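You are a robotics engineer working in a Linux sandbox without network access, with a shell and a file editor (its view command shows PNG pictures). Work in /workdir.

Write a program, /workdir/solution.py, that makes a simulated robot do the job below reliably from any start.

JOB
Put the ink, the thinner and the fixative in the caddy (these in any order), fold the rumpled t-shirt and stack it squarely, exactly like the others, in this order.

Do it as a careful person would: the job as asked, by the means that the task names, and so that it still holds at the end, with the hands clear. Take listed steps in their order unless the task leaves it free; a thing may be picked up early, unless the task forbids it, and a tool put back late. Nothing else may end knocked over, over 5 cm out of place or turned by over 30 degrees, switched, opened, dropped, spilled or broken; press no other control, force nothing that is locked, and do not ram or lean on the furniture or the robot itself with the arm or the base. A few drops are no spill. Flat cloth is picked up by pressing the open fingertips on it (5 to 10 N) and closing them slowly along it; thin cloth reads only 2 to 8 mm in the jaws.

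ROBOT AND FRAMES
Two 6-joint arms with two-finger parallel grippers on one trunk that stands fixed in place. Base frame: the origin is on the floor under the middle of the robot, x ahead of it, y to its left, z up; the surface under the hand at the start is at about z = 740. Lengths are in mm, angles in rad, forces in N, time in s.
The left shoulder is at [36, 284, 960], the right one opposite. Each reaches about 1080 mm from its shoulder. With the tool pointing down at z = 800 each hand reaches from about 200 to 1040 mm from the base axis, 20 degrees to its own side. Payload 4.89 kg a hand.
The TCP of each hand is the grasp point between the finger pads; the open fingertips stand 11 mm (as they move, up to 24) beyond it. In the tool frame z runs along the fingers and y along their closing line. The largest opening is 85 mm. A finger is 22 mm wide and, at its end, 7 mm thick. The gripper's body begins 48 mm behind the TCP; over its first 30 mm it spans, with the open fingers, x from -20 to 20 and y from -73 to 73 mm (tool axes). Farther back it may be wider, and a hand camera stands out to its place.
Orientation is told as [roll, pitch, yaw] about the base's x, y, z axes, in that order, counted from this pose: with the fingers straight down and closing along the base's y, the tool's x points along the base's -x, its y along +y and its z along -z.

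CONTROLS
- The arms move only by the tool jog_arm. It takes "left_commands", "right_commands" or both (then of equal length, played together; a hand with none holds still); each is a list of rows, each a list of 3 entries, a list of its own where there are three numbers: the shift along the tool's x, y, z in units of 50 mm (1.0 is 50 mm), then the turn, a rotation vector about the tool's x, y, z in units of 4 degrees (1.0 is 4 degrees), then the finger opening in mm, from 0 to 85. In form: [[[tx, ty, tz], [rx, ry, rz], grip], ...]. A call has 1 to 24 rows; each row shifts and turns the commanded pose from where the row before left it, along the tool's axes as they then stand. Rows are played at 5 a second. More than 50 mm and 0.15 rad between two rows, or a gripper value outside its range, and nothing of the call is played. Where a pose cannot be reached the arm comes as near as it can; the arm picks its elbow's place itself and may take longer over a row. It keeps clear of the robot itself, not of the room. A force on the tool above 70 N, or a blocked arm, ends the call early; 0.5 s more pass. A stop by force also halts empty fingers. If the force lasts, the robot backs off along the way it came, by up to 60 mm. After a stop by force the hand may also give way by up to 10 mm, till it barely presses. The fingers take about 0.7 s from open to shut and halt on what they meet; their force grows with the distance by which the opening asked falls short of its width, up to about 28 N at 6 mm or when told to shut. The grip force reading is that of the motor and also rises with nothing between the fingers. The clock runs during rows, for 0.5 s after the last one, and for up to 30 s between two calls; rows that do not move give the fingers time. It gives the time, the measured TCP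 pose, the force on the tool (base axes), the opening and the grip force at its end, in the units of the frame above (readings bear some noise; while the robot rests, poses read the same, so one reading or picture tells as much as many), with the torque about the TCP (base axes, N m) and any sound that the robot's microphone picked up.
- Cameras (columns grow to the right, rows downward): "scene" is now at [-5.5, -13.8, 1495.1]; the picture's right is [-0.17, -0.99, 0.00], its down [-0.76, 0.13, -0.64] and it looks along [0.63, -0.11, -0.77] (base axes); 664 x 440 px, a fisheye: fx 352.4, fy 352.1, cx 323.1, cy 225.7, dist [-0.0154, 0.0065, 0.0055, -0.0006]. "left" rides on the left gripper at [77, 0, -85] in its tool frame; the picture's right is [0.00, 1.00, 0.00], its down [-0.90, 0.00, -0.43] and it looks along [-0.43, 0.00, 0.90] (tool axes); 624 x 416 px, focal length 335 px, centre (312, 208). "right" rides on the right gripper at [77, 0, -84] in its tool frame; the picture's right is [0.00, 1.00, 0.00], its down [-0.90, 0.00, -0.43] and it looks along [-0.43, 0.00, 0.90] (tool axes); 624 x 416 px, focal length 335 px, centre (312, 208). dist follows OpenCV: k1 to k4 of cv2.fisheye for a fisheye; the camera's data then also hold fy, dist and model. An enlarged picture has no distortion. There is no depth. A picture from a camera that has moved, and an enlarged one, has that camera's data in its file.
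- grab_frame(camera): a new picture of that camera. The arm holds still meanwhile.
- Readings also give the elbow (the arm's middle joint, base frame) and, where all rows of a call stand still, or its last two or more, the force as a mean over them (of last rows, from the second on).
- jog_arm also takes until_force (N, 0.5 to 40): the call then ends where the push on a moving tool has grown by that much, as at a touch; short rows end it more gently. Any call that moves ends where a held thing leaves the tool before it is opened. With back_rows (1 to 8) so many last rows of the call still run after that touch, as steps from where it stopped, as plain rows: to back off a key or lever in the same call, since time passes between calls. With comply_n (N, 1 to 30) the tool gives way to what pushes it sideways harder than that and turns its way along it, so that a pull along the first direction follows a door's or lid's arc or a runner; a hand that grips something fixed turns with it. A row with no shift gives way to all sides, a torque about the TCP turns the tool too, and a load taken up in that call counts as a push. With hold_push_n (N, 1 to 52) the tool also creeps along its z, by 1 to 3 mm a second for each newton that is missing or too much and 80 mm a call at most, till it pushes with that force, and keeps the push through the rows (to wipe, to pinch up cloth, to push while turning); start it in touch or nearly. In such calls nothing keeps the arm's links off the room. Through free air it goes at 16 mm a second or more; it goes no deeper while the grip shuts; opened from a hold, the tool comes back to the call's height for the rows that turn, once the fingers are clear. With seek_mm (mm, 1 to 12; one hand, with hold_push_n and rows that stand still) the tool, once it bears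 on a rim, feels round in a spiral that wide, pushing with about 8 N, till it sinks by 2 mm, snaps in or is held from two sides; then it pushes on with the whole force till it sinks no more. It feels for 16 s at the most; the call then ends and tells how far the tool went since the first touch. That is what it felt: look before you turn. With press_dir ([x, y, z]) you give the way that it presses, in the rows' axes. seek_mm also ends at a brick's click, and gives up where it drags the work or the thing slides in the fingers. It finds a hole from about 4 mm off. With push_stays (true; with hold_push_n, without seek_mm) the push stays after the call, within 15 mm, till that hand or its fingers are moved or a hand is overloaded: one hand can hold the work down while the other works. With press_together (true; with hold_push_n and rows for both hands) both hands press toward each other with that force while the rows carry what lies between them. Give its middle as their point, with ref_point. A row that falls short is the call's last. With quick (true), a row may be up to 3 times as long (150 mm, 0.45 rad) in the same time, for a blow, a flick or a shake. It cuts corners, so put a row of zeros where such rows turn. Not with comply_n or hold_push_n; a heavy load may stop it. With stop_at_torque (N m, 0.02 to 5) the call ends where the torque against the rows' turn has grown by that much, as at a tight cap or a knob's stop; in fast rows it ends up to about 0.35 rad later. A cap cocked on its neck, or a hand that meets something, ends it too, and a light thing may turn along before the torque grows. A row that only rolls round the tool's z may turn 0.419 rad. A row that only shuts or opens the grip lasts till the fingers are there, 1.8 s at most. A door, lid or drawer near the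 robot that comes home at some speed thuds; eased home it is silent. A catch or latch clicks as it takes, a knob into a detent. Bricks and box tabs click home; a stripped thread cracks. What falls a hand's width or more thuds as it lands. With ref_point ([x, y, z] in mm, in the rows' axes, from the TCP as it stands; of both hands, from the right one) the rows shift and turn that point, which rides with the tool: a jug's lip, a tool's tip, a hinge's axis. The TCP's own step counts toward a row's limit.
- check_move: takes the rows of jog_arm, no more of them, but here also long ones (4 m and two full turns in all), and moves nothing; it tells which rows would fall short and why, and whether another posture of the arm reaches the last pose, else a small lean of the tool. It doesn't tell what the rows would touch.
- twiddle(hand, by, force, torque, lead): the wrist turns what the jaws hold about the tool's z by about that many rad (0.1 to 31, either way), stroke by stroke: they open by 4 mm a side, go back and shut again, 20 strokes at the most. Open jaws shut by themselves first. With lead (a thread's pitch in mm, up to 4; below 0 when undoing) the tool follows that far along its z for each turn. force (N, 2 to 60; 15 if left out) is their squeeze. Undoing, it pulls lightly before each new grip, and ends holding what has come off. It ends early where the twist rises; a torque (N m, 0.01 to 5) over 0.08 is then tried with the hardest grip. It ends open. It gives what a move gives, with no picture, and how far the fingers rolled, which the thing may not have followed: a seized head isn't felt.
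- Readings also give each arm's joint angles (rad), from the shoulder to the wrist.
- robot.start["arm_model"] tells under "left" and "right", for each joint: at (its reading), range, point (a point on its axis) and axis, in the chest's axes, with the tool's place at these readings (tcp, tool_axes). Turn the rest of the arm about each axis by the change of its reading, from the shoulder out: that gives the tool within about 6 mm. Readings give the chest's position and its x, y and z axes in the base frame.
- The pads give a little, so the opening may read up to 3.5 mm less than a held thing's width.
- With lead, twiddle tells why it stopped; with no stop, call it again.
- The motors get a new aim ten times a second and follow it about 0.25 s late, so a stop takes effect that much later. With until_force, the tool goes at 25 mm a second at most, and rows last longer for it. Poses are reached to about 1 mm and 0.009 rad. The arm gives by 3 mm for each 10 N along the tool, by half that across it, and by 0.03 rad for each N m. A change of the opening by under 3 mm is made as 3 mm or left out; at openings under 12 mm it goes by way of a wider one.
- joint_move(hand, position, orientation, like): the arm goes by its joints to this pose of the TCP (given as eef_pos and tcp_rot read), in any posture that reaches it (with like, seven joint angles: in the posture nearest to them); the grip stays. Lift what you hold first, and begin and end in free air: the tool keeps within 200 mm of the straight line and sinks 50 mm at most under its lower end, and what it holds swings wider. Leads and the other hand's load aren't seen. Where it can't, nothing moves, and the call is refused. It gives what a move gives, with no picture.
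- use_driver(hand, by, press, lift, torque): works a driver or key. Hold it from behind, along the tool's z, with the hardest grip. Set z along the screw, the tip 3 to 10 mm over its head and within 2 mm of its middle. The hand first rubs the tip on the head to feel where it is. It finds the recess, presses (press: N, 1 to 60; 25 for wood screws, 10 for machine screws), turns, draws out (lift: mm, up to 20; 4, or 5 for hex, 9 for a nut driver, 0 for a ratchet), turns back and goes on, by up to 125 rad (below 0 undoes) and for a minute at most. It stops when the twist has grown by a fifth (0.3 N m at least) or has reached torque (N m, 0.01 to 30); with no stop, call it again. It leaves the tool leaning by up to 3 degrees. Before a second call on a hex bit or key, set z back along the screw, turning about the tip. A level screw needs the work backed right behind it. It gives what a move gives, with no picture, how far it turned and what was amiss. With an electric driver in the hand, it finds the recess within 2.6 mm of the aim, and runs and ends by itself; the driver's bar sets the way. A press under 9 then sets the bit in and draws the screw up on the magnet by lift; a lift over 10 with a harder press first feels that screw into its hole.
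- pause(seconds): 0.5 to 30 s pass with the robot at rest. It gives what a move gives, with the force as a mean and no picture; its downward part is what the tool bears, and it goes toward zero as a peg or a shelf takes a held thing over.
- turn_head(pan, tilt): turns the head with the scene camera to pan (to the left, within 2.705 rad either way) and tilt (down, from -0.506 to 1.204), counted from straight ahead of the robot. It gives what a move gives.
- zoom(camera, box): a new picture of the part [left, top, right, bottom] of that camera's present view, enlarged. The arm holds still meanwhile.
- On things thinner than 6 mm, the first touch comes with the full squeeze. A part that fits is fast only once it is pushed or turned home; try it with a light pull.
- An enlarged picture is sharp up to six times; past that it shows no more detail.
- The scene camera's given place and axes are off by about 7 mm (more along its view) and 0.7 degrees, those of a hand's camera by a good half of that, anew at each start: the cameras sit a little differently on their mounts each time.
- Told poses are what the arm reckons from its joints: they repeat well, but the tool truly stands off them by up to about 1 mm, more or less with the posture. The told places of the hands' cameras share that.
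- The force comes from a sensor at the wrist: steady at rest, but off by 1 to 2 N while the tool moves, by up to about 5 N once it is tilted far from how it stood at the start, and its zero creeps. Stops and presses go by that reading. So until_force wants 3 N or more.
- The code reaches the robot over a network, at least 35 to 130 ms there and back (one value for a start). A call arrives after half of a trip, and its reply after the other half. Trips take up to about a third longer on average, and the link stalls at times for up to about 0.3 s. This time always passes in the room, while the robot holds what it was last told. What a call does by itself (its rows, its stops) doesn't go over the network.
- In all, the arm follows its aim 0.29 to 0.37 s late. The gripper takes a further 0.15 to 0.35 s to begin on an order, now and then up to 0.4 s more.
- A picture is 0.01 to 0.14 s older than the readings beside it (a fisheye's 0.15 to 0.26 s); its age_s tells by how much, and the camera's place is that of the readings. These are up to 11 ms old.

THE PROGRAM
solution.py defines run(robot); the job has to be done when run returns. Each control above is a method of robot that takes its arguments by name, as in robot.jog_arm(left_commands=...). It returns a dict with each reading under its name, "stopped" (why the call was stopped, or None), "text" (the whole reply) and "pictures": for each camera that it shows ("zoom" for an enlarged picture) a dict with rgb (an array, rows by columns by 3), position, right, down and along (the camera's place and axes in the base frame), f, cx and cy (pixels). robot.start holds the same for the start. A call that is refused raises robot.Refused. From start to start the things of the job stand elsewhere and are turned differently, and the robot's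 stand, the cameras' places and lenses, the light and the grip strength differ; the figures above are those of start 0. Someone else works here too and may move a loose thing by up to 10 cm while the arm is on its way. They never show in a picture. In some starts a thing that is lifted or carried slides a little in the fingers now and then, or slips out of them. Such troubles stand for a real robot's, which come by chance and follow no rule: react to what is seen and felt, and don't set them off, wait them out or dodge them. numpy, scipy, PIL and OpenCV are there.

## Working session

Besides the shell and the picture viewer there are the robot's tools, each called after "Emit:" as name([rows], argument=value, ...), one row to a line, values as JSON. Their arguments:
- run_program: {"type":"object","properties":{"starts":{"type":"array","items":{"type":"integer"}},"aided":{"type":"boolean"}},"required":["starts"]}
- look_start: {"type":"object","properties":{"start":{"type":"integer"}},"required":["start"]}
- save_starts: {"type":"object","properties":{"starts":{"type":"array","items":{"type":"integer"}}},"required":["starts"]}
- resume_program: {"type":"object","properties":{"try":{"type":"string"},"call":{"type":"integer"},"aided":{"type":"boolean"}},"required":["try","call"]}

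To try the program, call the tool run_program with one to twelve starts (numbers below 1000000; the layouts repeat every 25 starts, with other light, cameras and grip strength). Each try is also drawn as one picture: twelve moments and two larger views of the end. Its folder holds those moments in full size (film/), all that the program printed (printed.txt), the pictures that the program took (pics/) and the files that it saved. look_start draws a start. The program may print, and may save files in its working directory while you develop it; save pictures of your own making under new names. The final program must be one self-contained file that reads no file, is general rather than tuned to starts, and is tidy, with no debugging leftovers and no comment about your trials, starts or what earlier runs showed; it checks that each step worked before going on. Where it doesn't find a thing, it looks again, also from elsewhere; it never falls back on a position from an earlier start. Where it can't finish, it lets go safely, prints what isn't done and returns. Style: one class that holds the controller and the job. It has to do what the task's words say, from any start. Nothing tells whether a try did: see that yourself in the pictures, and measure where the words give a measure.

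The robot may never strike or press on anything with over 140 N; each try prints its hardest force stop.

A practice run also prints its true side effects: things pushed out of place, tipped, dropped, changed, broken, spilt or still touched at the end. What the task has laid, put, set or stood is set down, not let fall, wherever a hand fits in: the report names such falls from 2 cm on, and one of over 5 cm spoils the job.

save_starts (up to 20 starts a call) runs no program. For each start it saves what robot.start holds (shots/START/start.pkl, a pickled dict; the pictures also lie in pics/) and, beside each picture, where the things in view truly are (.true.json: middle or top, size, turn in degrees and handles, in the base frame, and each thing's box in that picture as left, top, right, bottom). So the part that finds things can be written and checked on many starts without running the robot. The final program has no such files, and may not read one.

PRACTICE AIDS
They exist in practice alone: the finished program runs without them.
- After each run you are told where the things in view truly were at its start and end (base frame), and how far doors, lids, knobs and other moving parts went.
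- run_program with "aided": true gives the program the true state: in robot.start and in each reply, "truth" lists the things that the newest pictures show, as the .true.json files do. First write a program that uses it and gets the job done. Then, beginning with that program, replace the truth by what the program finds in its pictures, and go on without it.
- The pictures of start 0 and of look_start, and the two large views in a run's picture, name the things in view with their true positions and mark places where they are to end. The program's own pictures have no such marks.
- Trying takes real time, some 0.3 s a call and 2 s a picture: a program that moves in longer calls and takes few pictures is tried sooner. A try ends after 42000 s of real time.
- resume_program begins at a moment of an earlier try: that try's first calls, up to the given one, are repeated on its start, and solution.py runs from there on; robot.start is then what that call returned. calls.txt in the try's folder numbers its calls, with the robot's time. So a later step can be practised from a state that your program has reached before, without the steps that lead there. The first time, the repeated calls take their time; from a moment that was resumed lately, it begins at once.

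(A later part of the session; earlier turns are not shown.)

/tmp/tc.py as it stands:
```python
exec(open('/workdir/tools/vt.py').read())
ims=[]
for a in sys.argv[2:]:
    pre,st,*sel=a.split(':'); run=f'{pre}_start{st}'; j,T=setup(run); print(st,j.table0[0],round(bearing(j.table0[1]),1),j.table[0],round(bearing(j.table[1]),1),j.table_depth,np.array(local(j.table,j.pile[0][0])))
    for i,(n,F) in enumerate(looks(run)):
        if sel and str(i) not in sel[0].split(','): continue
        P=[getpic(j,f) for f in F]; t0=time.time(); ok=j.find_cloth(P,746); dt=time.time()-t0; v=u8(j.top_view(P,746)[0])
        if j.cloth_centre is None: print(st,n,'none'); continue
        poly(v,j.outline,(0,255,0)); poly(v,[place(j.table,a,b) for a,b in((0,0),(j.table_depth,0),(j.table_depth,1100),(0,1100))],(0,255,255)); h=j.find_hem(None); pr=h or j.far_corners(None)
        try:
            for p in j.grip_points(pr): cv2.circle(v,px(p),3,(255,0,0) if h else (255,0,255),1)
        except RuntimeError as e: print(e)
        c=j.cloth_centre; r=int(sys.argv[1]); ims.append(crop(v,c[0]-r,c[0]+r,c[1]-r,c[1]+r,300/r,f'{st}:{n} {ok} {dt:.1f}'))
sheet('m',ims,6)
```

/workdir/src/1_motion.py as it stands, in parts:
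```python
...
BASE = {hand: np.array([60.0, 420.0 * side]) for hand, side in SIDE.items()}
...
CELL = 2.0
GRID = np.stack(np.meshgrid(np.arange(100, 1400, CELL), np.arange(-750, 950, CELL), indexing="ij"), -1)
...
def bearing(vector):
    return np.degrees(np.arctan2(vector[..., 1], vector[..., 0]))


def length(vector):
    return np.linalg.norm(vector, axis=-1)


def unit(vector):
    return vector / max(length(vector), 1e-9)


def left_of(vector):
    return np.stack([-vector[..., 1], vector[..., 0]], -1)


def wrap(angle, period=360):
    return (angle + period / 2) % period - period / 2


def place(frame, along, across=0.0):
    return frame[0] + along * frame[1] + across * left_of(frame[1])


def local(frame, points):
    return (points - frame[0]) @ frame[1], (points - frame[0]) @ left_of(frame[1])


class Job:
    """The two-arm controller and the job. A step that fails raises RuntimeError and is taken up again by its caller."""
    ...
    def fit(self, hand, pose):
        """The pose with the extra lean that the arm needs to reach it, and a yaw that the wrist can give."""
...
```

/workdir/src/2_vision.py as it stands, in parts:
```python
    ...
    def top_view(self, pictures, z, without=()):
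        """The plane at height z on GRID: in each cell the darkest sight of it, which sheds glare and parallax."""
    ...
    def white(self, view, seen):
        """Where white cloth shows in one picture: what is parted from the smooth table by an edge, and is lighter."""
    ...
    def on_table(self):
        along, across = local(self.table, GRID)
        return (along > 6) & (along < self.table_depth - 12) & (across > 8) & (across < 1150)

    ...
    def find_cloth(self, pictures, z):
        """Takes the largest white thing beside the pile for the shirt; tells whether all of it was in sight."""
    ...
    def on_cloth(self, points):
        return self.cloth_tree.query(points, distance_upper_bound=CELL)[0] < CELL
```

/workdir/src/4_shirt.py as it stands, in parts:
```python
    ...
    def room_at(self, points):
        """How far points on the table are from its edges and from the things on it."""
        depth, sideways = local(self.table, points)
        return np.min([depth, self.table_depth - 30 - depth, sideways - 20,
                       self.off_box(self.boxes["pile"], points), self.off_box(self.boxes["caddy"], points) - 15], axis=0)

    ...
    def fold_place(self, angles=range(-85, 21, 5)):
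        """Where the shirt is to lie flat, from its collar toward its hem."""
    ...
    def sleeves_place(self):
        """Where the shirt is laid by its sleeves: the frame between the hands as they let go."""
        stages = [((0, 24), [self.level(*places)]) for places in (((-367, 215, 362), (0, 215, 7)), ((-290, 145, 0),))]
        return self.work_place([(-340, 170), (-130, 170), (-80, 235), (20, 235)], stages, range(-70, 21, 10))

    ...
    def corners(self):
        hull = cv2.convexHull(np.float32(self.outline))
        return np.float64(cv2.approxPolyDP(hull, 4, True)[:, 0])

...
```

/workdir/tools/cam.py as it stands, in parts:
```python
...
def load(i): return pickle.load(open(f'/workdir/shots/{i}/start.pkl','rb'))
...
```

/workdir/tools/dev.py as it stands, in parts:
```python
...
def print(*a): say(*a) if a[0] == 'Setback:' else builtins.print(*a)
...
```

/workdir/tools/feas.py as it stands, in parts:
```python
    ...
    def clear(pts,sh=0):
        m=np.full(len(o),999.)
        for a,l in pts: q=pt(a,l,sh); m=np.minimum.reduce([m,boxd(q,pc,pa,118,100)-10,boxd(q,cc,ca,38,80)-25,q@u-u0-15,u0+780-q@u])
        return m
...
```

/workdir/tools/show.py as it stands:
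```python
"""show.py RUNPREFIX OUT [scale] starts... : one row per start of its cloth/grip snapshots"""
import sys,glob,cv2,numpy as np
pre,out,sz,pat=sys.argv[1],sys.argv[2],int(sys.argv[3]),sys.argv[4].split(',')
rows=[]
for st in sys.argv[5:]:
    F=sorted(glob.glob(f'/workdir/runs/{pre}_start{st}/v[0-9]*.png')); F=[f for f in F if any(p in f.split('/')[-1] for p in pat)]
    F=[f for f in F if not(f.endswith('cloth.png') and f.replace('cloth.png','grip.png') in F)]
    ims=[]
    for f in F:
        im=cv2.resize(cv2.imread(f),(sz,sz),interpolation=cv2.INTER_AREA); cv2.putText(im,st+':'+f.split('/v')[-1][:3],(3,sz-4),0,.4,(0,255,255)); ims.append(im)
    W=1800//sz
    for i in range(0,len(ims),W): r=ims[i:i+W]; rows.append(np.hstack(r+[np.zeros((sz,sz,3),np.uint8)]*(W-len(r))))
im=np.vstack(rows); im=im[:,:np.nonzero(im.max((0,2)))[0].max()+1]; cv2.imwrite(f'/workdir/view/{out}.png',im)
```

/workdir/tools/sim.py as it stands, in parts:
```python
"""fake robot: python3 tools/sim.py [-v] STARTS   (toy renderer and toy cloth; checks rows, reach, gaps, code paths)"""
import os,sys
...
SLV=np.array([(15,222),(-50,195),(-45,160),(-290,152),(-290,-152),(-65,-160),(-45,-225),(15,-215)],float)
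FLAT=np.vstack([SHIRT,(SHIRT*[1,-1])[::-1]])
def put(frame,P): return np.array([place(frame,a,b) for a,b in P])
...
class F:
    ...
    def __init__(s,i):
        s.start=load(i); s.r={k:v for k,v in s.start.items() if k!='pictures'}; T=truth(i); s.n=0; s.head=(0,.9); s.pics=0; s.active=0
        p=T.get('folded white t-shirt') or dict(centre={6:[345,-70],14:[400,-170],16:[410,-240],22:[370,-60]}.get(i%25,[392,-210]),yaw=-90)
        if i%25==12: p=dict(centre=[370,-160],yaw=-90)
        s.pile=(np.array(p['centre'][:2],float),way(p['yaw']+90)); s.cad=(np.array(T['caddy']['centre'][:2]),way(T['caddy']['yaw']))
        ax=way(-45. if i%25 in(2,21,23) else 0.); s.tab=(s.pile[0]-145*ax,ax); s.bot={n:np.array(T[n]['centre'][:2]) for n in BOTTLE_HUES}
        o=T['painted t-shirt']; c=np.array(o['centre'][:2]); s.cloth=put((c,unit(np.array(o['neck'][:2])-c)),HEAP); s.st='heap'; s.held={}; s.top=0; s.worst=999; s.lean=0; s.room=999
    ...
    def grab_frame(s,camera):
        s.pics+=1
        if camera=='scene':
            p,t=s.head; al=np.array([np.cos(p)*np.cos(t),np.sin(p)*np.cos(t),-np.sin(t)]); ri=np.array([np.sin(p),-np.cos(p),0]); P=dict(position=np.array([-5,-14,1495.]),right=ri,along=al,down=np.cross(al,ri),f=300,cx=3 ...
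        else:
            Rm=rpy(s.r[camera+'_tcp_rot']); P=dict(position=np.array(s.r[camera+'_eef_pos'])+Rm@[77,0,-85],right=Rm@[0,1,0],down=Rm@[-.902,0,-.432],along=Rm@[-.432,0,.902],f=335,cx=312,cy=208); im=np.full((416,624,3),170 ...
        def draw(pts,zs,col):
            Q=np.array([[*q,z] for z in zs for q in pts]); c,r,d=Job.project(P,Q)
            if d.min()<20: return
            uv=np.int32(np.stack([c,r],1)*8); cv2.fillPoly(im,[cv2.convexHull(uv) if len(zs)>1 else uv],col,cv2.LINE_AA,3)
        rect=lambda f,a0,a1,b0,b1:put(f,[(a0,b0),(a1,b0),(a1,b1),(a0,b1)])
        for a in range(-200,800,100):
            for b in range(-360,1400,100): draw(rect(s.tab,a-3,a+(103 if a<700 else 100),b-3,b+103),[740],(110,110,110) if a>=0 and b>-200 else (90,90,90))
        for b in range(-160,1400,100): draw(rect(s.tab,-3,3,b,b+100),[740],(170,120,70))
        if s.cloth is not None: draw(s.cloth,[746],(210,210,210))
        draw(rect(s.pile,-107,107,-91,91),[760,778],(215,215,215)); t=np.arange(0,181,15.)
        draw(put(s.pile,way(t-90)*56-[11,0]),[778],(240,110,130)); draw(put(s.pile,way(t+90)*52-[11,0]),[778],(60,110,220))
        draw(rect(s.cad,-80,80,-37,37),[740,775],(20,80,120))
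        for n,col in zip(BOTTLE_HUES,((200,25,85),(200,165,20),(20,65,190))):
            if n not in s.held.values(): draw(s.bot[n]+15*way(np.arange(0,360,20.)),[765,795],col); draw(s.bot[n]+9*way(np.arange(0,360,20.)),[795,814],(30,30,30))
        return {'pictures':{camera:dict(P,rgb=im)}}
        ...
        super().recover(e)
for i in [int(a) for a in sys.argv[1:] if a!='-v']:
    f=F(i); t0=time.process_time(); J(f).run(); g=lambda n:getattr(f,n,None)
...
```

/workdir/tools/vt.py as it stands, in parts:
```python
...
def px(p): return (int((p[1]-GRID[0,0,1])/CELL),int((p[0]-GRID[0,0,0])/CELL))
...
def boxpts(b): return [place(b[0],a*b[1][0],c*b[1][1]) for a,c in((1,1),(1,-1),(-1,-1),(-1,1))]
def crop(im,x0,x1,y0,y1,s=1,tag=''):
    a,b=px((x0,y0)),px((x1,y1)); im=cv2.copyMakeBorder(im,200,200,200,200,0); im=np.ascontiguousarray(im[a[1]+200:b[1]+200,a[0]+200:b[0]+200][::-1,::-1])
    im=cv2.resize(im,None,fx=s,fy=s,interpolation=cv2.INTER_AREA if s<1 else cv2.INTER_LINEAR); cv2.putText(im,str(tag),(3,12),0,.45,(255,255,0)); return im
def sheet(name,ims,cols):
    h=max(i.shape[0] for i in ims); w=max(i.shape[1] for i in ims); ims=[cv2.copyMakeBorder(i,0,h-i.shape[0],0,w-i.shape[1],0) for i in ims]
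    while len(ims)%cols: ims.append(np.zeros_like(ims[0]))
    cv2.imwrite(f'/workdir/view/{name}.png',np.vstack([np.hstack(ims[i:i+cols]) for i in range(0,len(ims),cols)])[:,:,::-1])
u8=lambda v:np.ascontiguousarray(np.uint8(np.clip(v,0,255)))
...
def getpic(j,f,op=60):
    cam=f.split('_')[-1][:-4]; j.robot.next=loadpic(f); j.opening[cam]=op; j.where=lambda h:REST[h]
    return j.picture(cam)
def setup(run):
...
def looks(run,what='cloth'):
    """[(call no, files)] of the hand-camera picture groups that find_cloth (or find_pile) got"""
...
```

View /workdir/view/m.png

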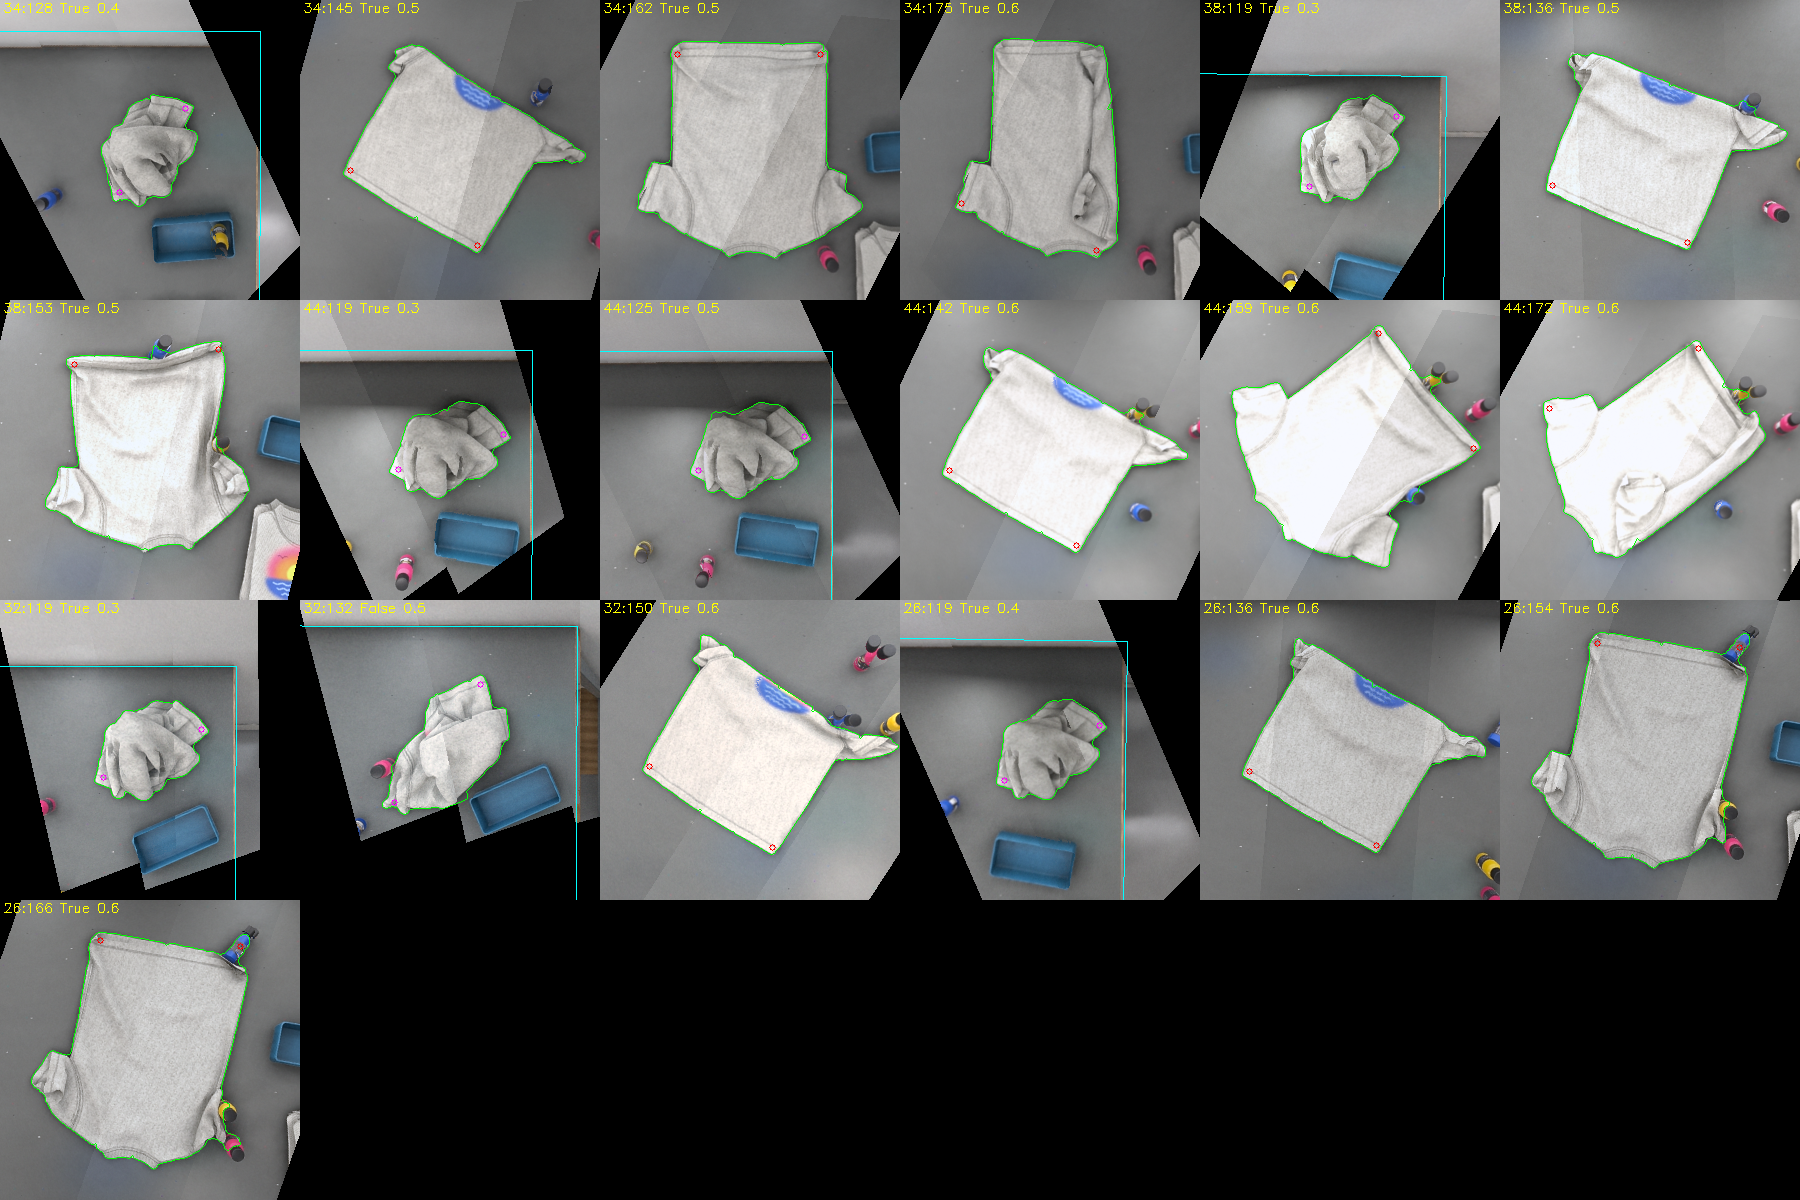

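```bash
cd /workdir && python3 - <<'E'
s=open('tools/sim.py').read()
s=s.replace("s.tab=(s.pile[0]-145*ax,ax);","s.tab=(s.pile[0]-145*ax-150*left_of(ax),ax);")
s=s.replace("for b in range(-360,1400,100): draw(rect(s.tab,a-3,a+(103 if a<700 else 100),b-3,b+103),[740],(110,110,110) if a>=0 and b>-200 else (90,90,90))","for b in range(-200,1600,100): draw(rect(s.tab,a-3,a+(103 if a<700 else 100),b-3,b+103),[740],(110,110,110) if a>=0 and b>=0 else (90,90,90))")
s=s.replace("        for b in range(-160,1400,100): draw(rect(s.tab,-3,3,b,b+100),[740],(170,120,70))","        for b in range(0,1400,100): draw(rect(s.tab,-3,3,b,b+100),[740],(170,120,70))\n        for a in range(0,800,100): draw(rect(s.tab,a,a+100,-3,3),[740],(170,120,70))")
open('tools/sim.py','w').write(s)
E
cat > tools/maps.py <<'E'
import sys,pickle
src=open('/workdir/tools/sim.py').read().split('for i in [int(a)')[0]; exec(src)
ims=[]
for i in map(int,sys.argv[2:]):
    f=F(i); j=Job(f); j.table=f.tab; j.table_depth=800; j.boxes={'pile':(f.pile,np.array([114,99.]),785),'caddy':(f.cad,np.array([81,39.]),820)}
    log=[]; oc=j.choose
    def ch(o,t=(0,)):
        r=oc(o,t); log.append(r); return r
    j.choose=ch; t0=time.process_time(); fp=j.fold_place(); n=len(log)//4; t1=time.process_time()
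    def win(fr,n,along):
        best=min([log[k:k+n] for k in range(0,len(log),n)],key=lambda g:length((g[0][0]['left'][-1][:2]+g[0][0]['right'][-1][:2])/2-place(fr,along))+abs(wrap(bearing(g[0][0]['left'][-1][:2]-g[0][0]['right'][-1][:2])-90-bearing(fr[1]))))
        return ' '.join('%d/%d'%(r,max(length(j.fit(h,p)[3:5]) for h in t for p in t[h] if p[2]<900)) for t,r in best)
    w=win(fp,4,428); room=j.room_at(put(fp,FLAT)).min(); log.clear(); sp=j.sleeves_place(); w2=win(sp,2,0)
    print(i,'fold',fp[0].round(),round(bearing(fp[1])),'n',n,round(t1-t0,1),'s',w,'tab',round(room),'| slv',sp[0].round(),round(bearing(sp[1])),len(log)//2,w2,round(j.room_at(put(sp,SLV)).min()),flush=True)
    im=np.zeros(GRID.shape[:2]+(3,),np.uint8); im[j.on_table()]=70
    for h,c in (('left',(255,120,120)),('right',(120,255,120))):
        for r in (760,960): cv2.circle(im,px(BASE[h]),int(r/CELL),c,1)
    for P,c in ((boxpts(j.boxes['pile']),(255,255,255)),(boxpts(j.boxes['caddy']),(80,120,255)),(f.cloth,(160,160,160))): cv2.fillPoly(im,[np.int32([px(p) for p in P])],c)
    cv2.polylines(im,[np.int32([px(p) for p in put(fp,FLAT)])],True,(255,255,0),3); cv2.polylines(im,[np.int32([px(p) for p in put(sp,SLV)])],True,(255,0,255),3)
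    ims.append(crop(im,100,1250,-620,750,0.5,f'{i} {w} | {w2}'))
pickle.dump(ims,open(f'/tmp/maps{sys.argv[1]}.pkl','wb'))
E
cat > tools/mapsall.sh <<'E'
export OMP_NUM_THREADS=1 OPENBLAS_NUM_THREADS=1; cd /workdir
python3 tools/maps.py A $(seq 0 12) > /tmp/mA.txt 2>&1 & python3 tools/maps.py B $(seq 13 24) > /tmp/mB.txt 2>&1; wait; cat /tmp/mA.txt /tmp/mB.txt
python3 -c "
exec(open('/workdir/tools/vt.py').read()); import pickle
sheet('m',sum([pickle.load(open(f'/tmp/maps{k}.pkl','rb')) for k in 'AB'],[]),5)"
E
time bash tools/mapsall.sh
```

```text
0 fold [368. 252.] 0 n 23 5.0 s 72/0 53/22 26/18 30/13 tab 48 | slv [788. 308.] -30 3 31/0 64/0 84
1 fold [340. 294.] -15 n 21 5.2 s 52/0 42/21 28/33 27/0 tab 59 | slv [704. 308.] -20 7 39/0 64/0 87
2 fold [718. 364.] -70 n 11 5.5 s -4/29 0/22 41/36 7/0 tab 9 | slv [1012.  168.] -10 1 55/18 35/0 56
3 fold [354. 350.] -45 n 7 1.2 s 32/0 50/22 64/0 32/0 tab 27 | slv [690. 154.] -30 1 56/0 64/0 79
4 fold [354. 266.] -10 n 32 6.8 s 72/0 53/22 33/43 29/0 tab 62 | slv [732. 280.] -30 5 28/0 64/0 101
5 fold [564.  28.] -5 n 5 2.6 s 56/17 16/27 18/50 25/20 tab 3 | slv [816. 378.] -20 1 67/0 64/0 80
6 fold [368. 210.] 5 n 10 2.3 s 71/0 35/22 27/9 29/12 tab 15 | slv [732. 336.] -20 10 29/0 64/0 93
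7 fold [438.  28.] -5 n 1 1.0 s 72/0 53/22 57/17 37/14 tab 74 | slv [788. -42.] -30 1 63/0 64/0 76
8 fold [340. 280.] -10 n 46 9.1 s 46/0 46/22 28/43 27/0 tab 58 | slv [760. 294.] -30 3 34/0 64/0 93
9 fold [382. 154.] 0 n 5 1.3 s 72/0 38/22 29/32 30/2 tab 28 | slv [676. 238.] -30 5 29/23 64/0 117
10 fold [382. 392.] -45 n 3 1.2 s 35/0 27/22 48/24 42/0 tab 43 | slv [746. 252.] -30 3 55/0 64/0 87
11 fold [368. 280.] -40 n 8 1.6 s 62/0 31/30 44/0 30/0 tab 64 | slv [802. 392.] -20 3 52/0 64/0 57
12 fold [354. 350.] -45 n 1 0.9 s 32/0 32/22 64/0 38/0 tab 46 | slv [676. 182.] -30 1 53/0 64/0 81
13 fold [396. 266.] 10 n 11 4.1 s 53/20 29/32 13/24 16/0 tab 14 | slv [760. 378.] -20 5 28/0 64/0 91
14 fold [354. 126.] 20 n 6 1.5 s 68/4 44/22 27/0 36/0 tab 25 | slv [788. 322.] -30 3 31/0 64/0 89
15 fold [340. 364.] -40 n 2 1.0 s 28/0 50/22 61/4 44/0 tab 25 | slv [704. 238.] -30 1 34/0 64/0 71
16 fold [368. 154.] 0 n 1 1.0 s 72/0 53/22 38/29 33/0 tab 65 | slv [718. 112.] -30 1 54/0 64/0 79
17 fold [354. 392.] -45 n 10 1.8 s 30/0 30/30 62/2 43/0 tab 14 | slv [774. 280.] -30 5 40/0 64/0 87
18 fold [536. 420.] -50 n 43 11.0 s 25/0 38/21 39/42 31/0 tab 19 | slv [732. 322.] -20 2 52/0 64/0 79
19 fold [396. 308.] -45 n 2 0.9 s 29/0 32/22 64/0 45/0 tab 62 | slv [690. 126.] -30 1 62/0 64/0 72
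20 fold [382. 182.] -5 n 66 11.7 s 72/0 53/22 29/32 27/0 tab 56 | slv [760. 140.] -30 1 36/0 64/0 84
21 fold [592. 126.] -10 n 14 6.1 s 50/22 35/30 7/53 9/33 tab 33 | slv [970.   0.] 0 1 68/4 30/0 40
22 fold [648. 322.] -65 n 63 16.5 s 27/19 41/22 39/28 31/0 tab 18 | slv [774. 266.] -30 4 29/0 64/0 82
23 fold [536.  70.] -20 n 38 12.3 s 53/19 35/27 25/34 17/1 tab 13 | slv [928. -14.] 0 1 72/0 28/0 48
24 fold [382. 168.] -5 n 12 2.2 s 72/0 35/22 36/29 27/0 tab 21 | slv [704. 224.] -30 7 37/0 64/0 86
real	1m15.961s
user	2m2.585s
sys	0m0.894s
```

View /workdir/view/m.png

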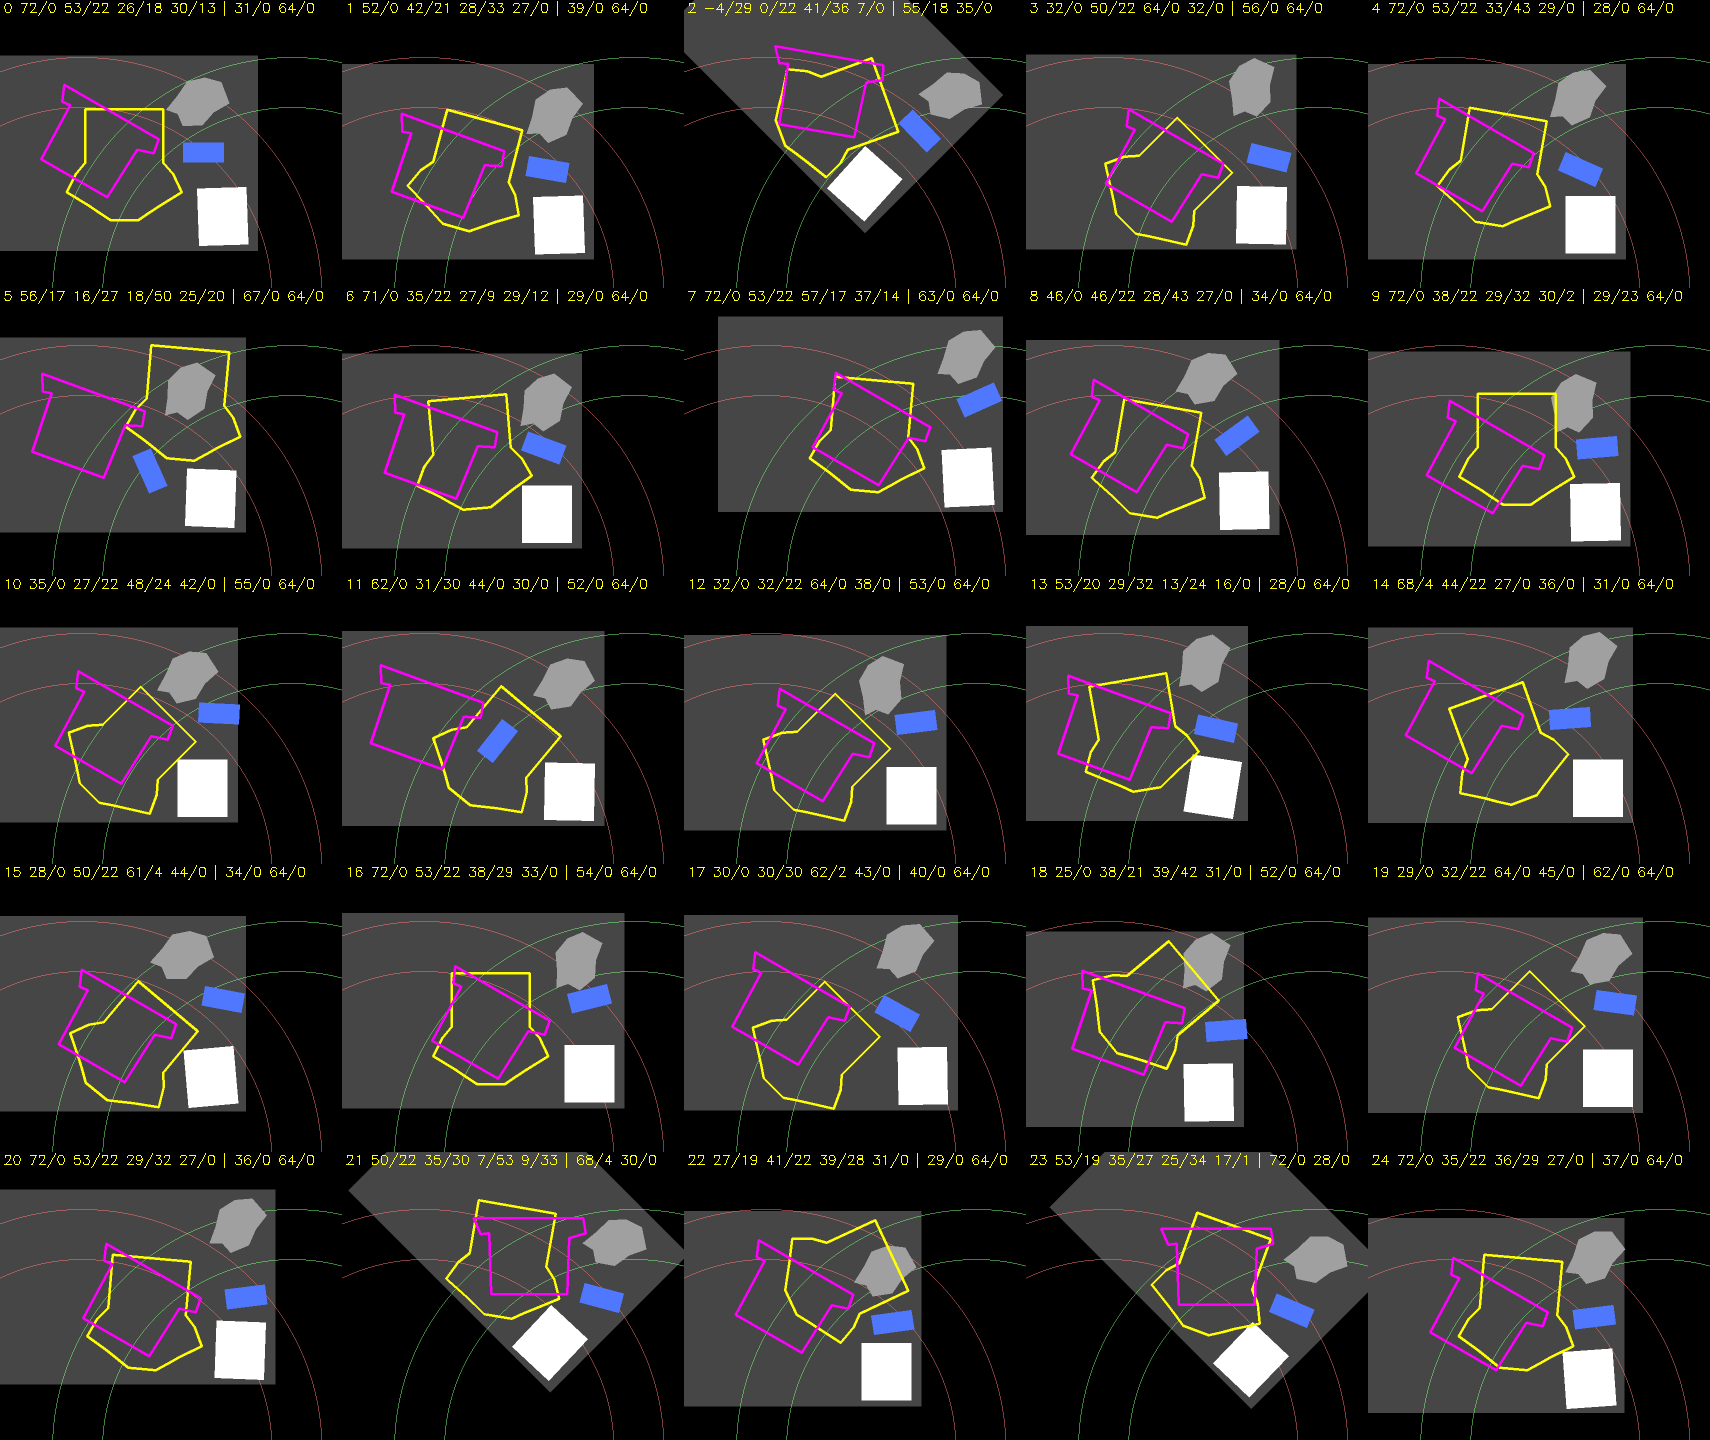

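```bash
cd /workdir && grep -l "left the tool" runs/*/log.txt runs/*/printed.txt runs/*/calls.txt 2>/dev/null; for f in runs/009_start41/log.txt runs/010_start73/log.txt; do grep -B3 -A3 "left the tool" $f | cut -c1-230; echo; done; for f in runs/008_*/log.txt runs/007_*/log.txt; do grep -H -B1 "left the tool" $f | cut -c1-250; done
```

```text
runs/008_start269/log.txt
runs/008_start294/log.txt
runs/010_start73/log.txt

11 t=14.5 r=41 stow/grip_bottle n1  | r [ 741 -219  830    0    0   67] F[0.8 0.5 0.6] w60.3 g0   
12 t=17.4 r=48 stow/grip_bottle n2  | r [ 741 -219  777    0    0   67] F[0.1 0.4 0.6] w60.1 g0   
13 t=18.9 r=54 stow/grip_bottle n1  | r [ 741 -219  777    0    0   67] F[-0.3  0.1  1. ] w29.3 g27   
14 t=20.6 r=58 stow/set_down n8  | r [ 674 -283  823    0    0   67] F[ 0.3  0.5 -0.3] w0.0 g19  STOP stopped in row 5 (right hand): the held thing left the tool; the commanded pose is now the measured one 
!!! SETBACK the bottle slipped out ['stow_bottles', 'stow', 'set_down']
Setback: the bottle slipped out
15 t=22.3 r=62 recover/let_go n1  | r [ 674 -283  823    0    0   67] F[0.3 0.5 0. ] w43.5 g0   

runs/008_start269/log.txt-[shut] t=47.4 real=207 stop=None | l [827.9, -80.4, 765.2] F[0.1, 0.4, 3.2] w4.1 g4.4 | r [941.1, -255.7, 765.9] F[-1.1, -0.3, 6.5] w3.0 g22.6
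runs/008_start269/log.txt:[lay1] t=52.4 real=460 stop=stopped in row 22 (left hand): the held thing left the tool; the commanded pose is now the measured one | l [383.7, 335.7, 1124.4] F[0.4, -0.6, 0.1] w0.0 g18.3 | r [384.0, -84.3, 1127.3] F[-0.2, 0
runs/008_start294/log.txt-[shut] t=111.8 real=1244 stop=None | l [519.1, 560.0, 1050.3] F[0.6, 0.2, -0.5] w36.0 g0.1 | r [478.2, -47.8, 766.6] F[0.3, 3.8, 12.8] w1.6 g22.0
runs/008_start294/log.txt:[fold] t=113.2 real=1273 stop=stopped in row 4 (right hand): the held thing left the tool; the commanded pose is now the measured one | l [519.4, 559.8, 1050.3] F[0.7, 0.1, -0.8] w36.0 g0.0 | r [477.9, -11.9, 807.0] F[0.4, -
```

```bash
cd /workdir && python3 tools/show.py 009 s 225 cloth,grip 41 28 47 31 27
```

```text
(no output)
```

View /workdir/view/s.png

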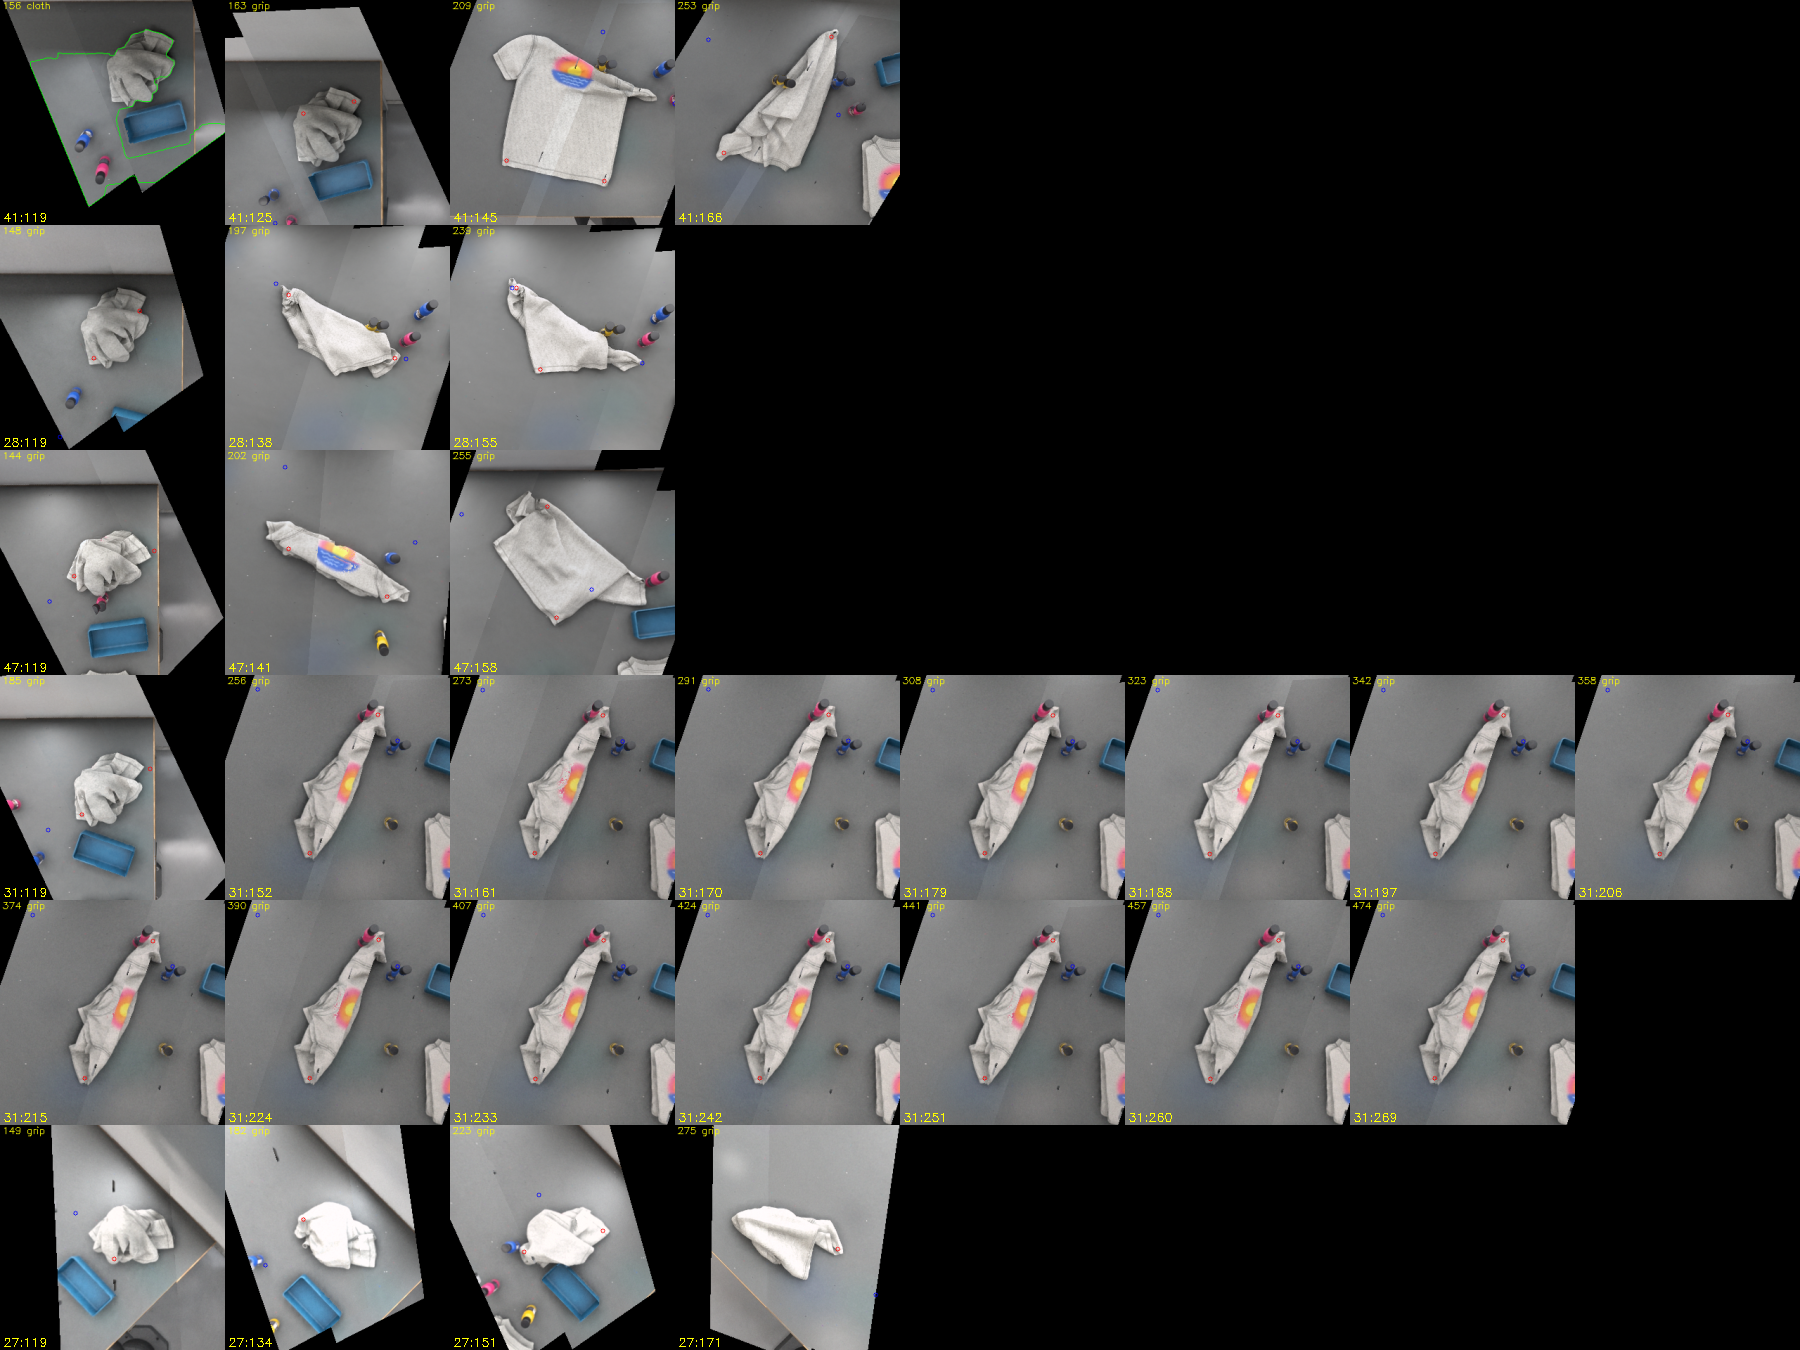

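```bash
cd /workdir && python3 /tmp/tc.py 330 009:41 009:28 009:47 009:27 009:30 009:25 2>&1 | tail -20
```

```text
41 [ 246.1 -347.9] -0.1 [ 247.  -349.3] 0.3 806.0 [152.9 140.3]
28 [ 254.7 -340.4] 0.2 [ 245.8 -353.1] -0.1 810.0 [142.6 159.6]
47 [ 205.4 -202. ] -0.3 [ 190. -204.] 0.0 814.0 [156. 140.]
27 [279.6   7.3] -45.4 [280.5   8.8] -45.9 816.0 [146.2 186.1]
30 [ 251.1 -256.1] 0.0 [ 252.9 -255.4] -0.6 802.0 [161.1 157.6]
25 [ 243.7 -298.8] -0.3 [ 254.  -300.8] -0.0 798.0 [134.  158.8]
```

View /workdir/view/m.png

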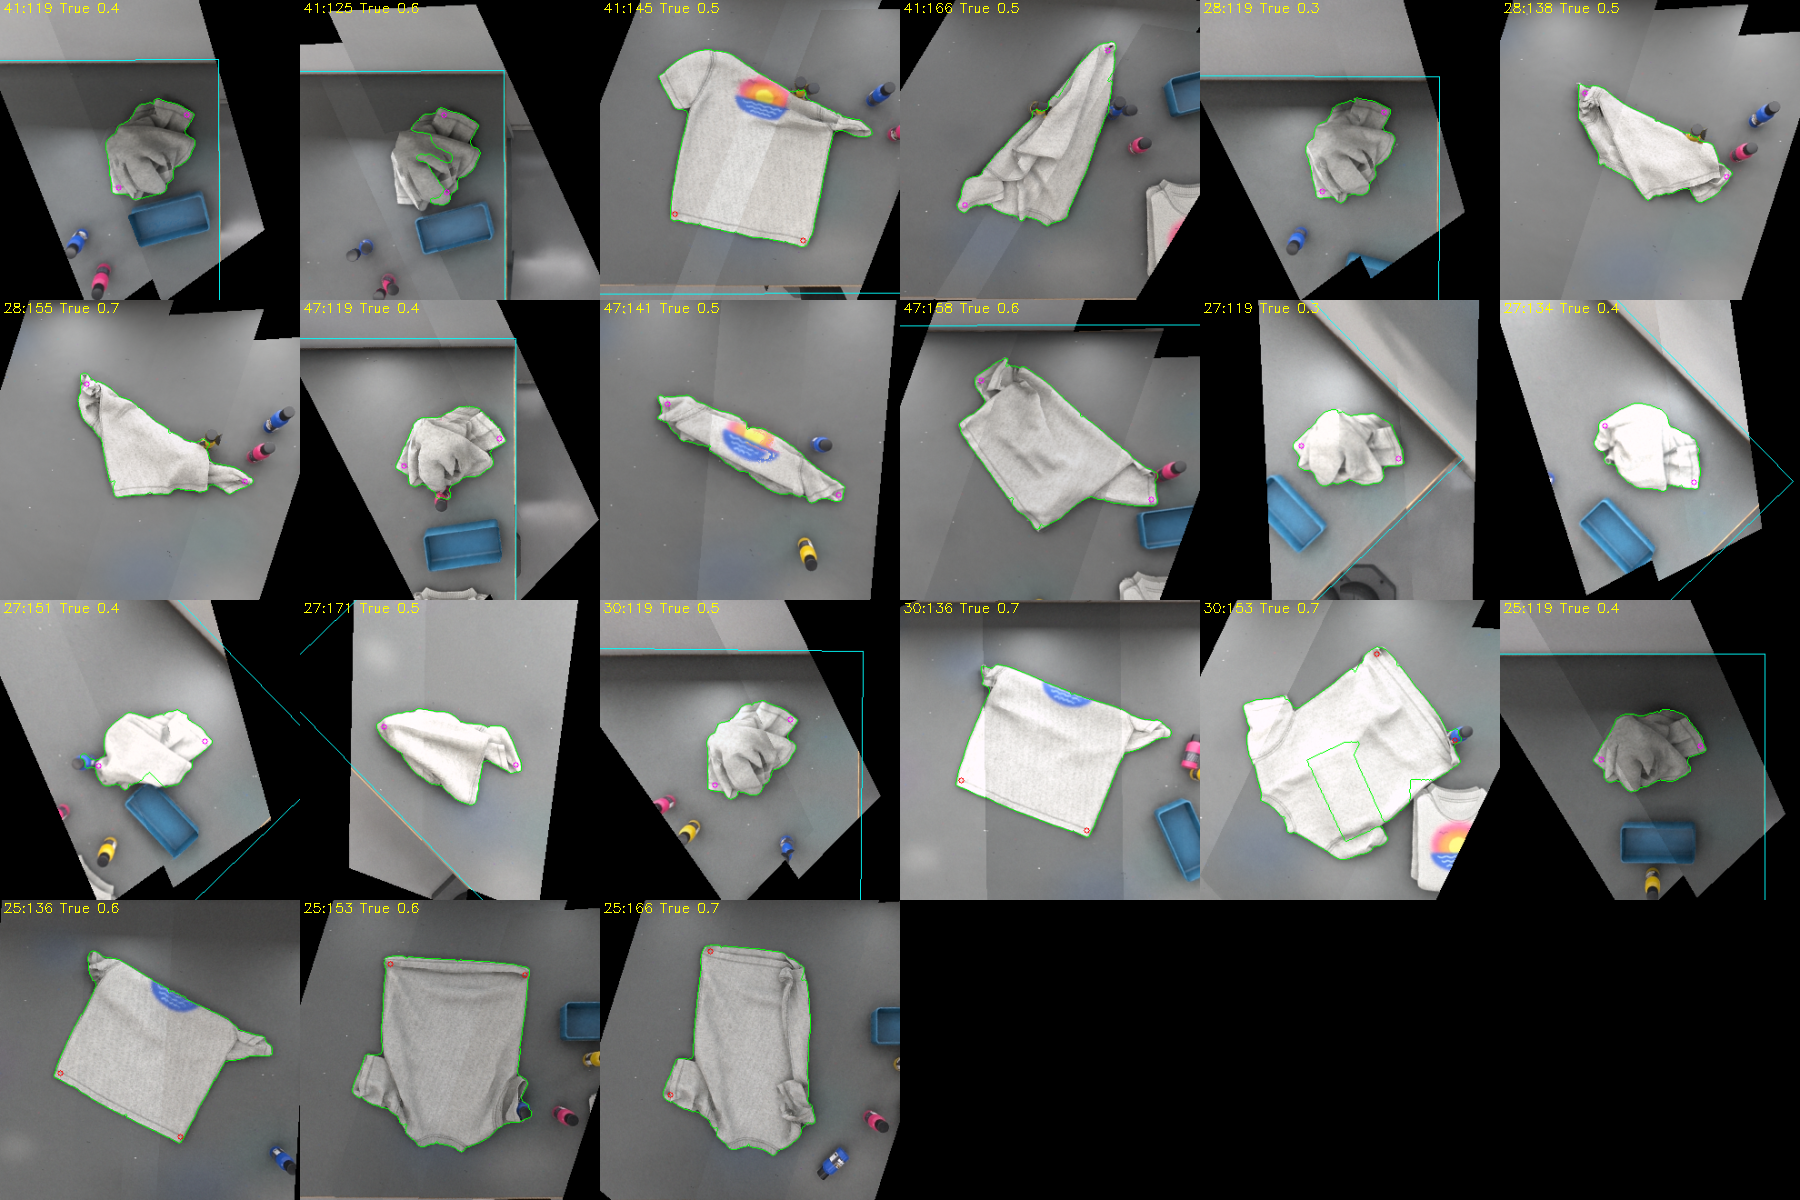

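```bash
cd /workdir && cat > /tmp/t2.py <<'E'
exec(open('/workdir/tools/vt.py').read())
j,T=setup('009_start41'); ims=[]
for n,F in looks('009_start41')[:2]:
    for f in F:
        p=getpic(j,f); view,seen=j.top_view([p],746,without=('pile','caddy')); seen&=j.on_table()
        w=ndimage.find_objects(np.uint8(seen))[0]; m=np.zeros_like(seen); m[w]=seen[w]&j.white(view[w],seen[w])
        v=u8(view*seen[...,None]); 
        cs=cv2.findContours(np.uint8(m),cv2.RETR_LIST,cv2.CHAIN_APPROX_NONE)[0]; cv2.drawContours(v,cs,-1,(0,255,0))
        ims.append(crop(v,550,1100,-400,200,1.2,n))
sheet('m',ims,5)
j,T=setup('009_start47'); n,F=looks('009_start47')[2]; j.find_cloth([getpic(j,f) for f in F],746)
for first, second in itertools.permutations(j.corners(), 2):
    half = length(first - second) / 2
    frame = (first + second) / 2, -left_of(unit(first - second))
    along, across = local(frame, j.cloth)
    if not 128 < half < 172 or along.max() > 32: continue
    inside = place(frame, np.arange(-130, -14, 10)[:, None, None], np.linspace(-1, 1, 25)[:, None] * (half - 15))
    spill = ((along > -130) & (np.abs(across) > half + 25)).sum() * CELL ** 2
    print(first,second,half,(1 - j.on_cloth(inside).mean()) / 0.15 , spill / 2500 , along.max() / 100)
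E
python3 /tmp/t2.py
```

```text
[612. -50.] [556. 220.] 137.87313008704777 0.5555555555555558 0.8288 0.042502842985433234
[556. 220.] [788. 386.] 142.63590010933433 0.0 0.8096 0.11441719782670606
[556. 220.] [770. 384.] 134.80726983364065 0.0 0.8736 0.0805594536066328
[606. -42.] [556. 220.] 133.3641631023867 0.5555555555555558 0.8944 0.030892856852683722
```

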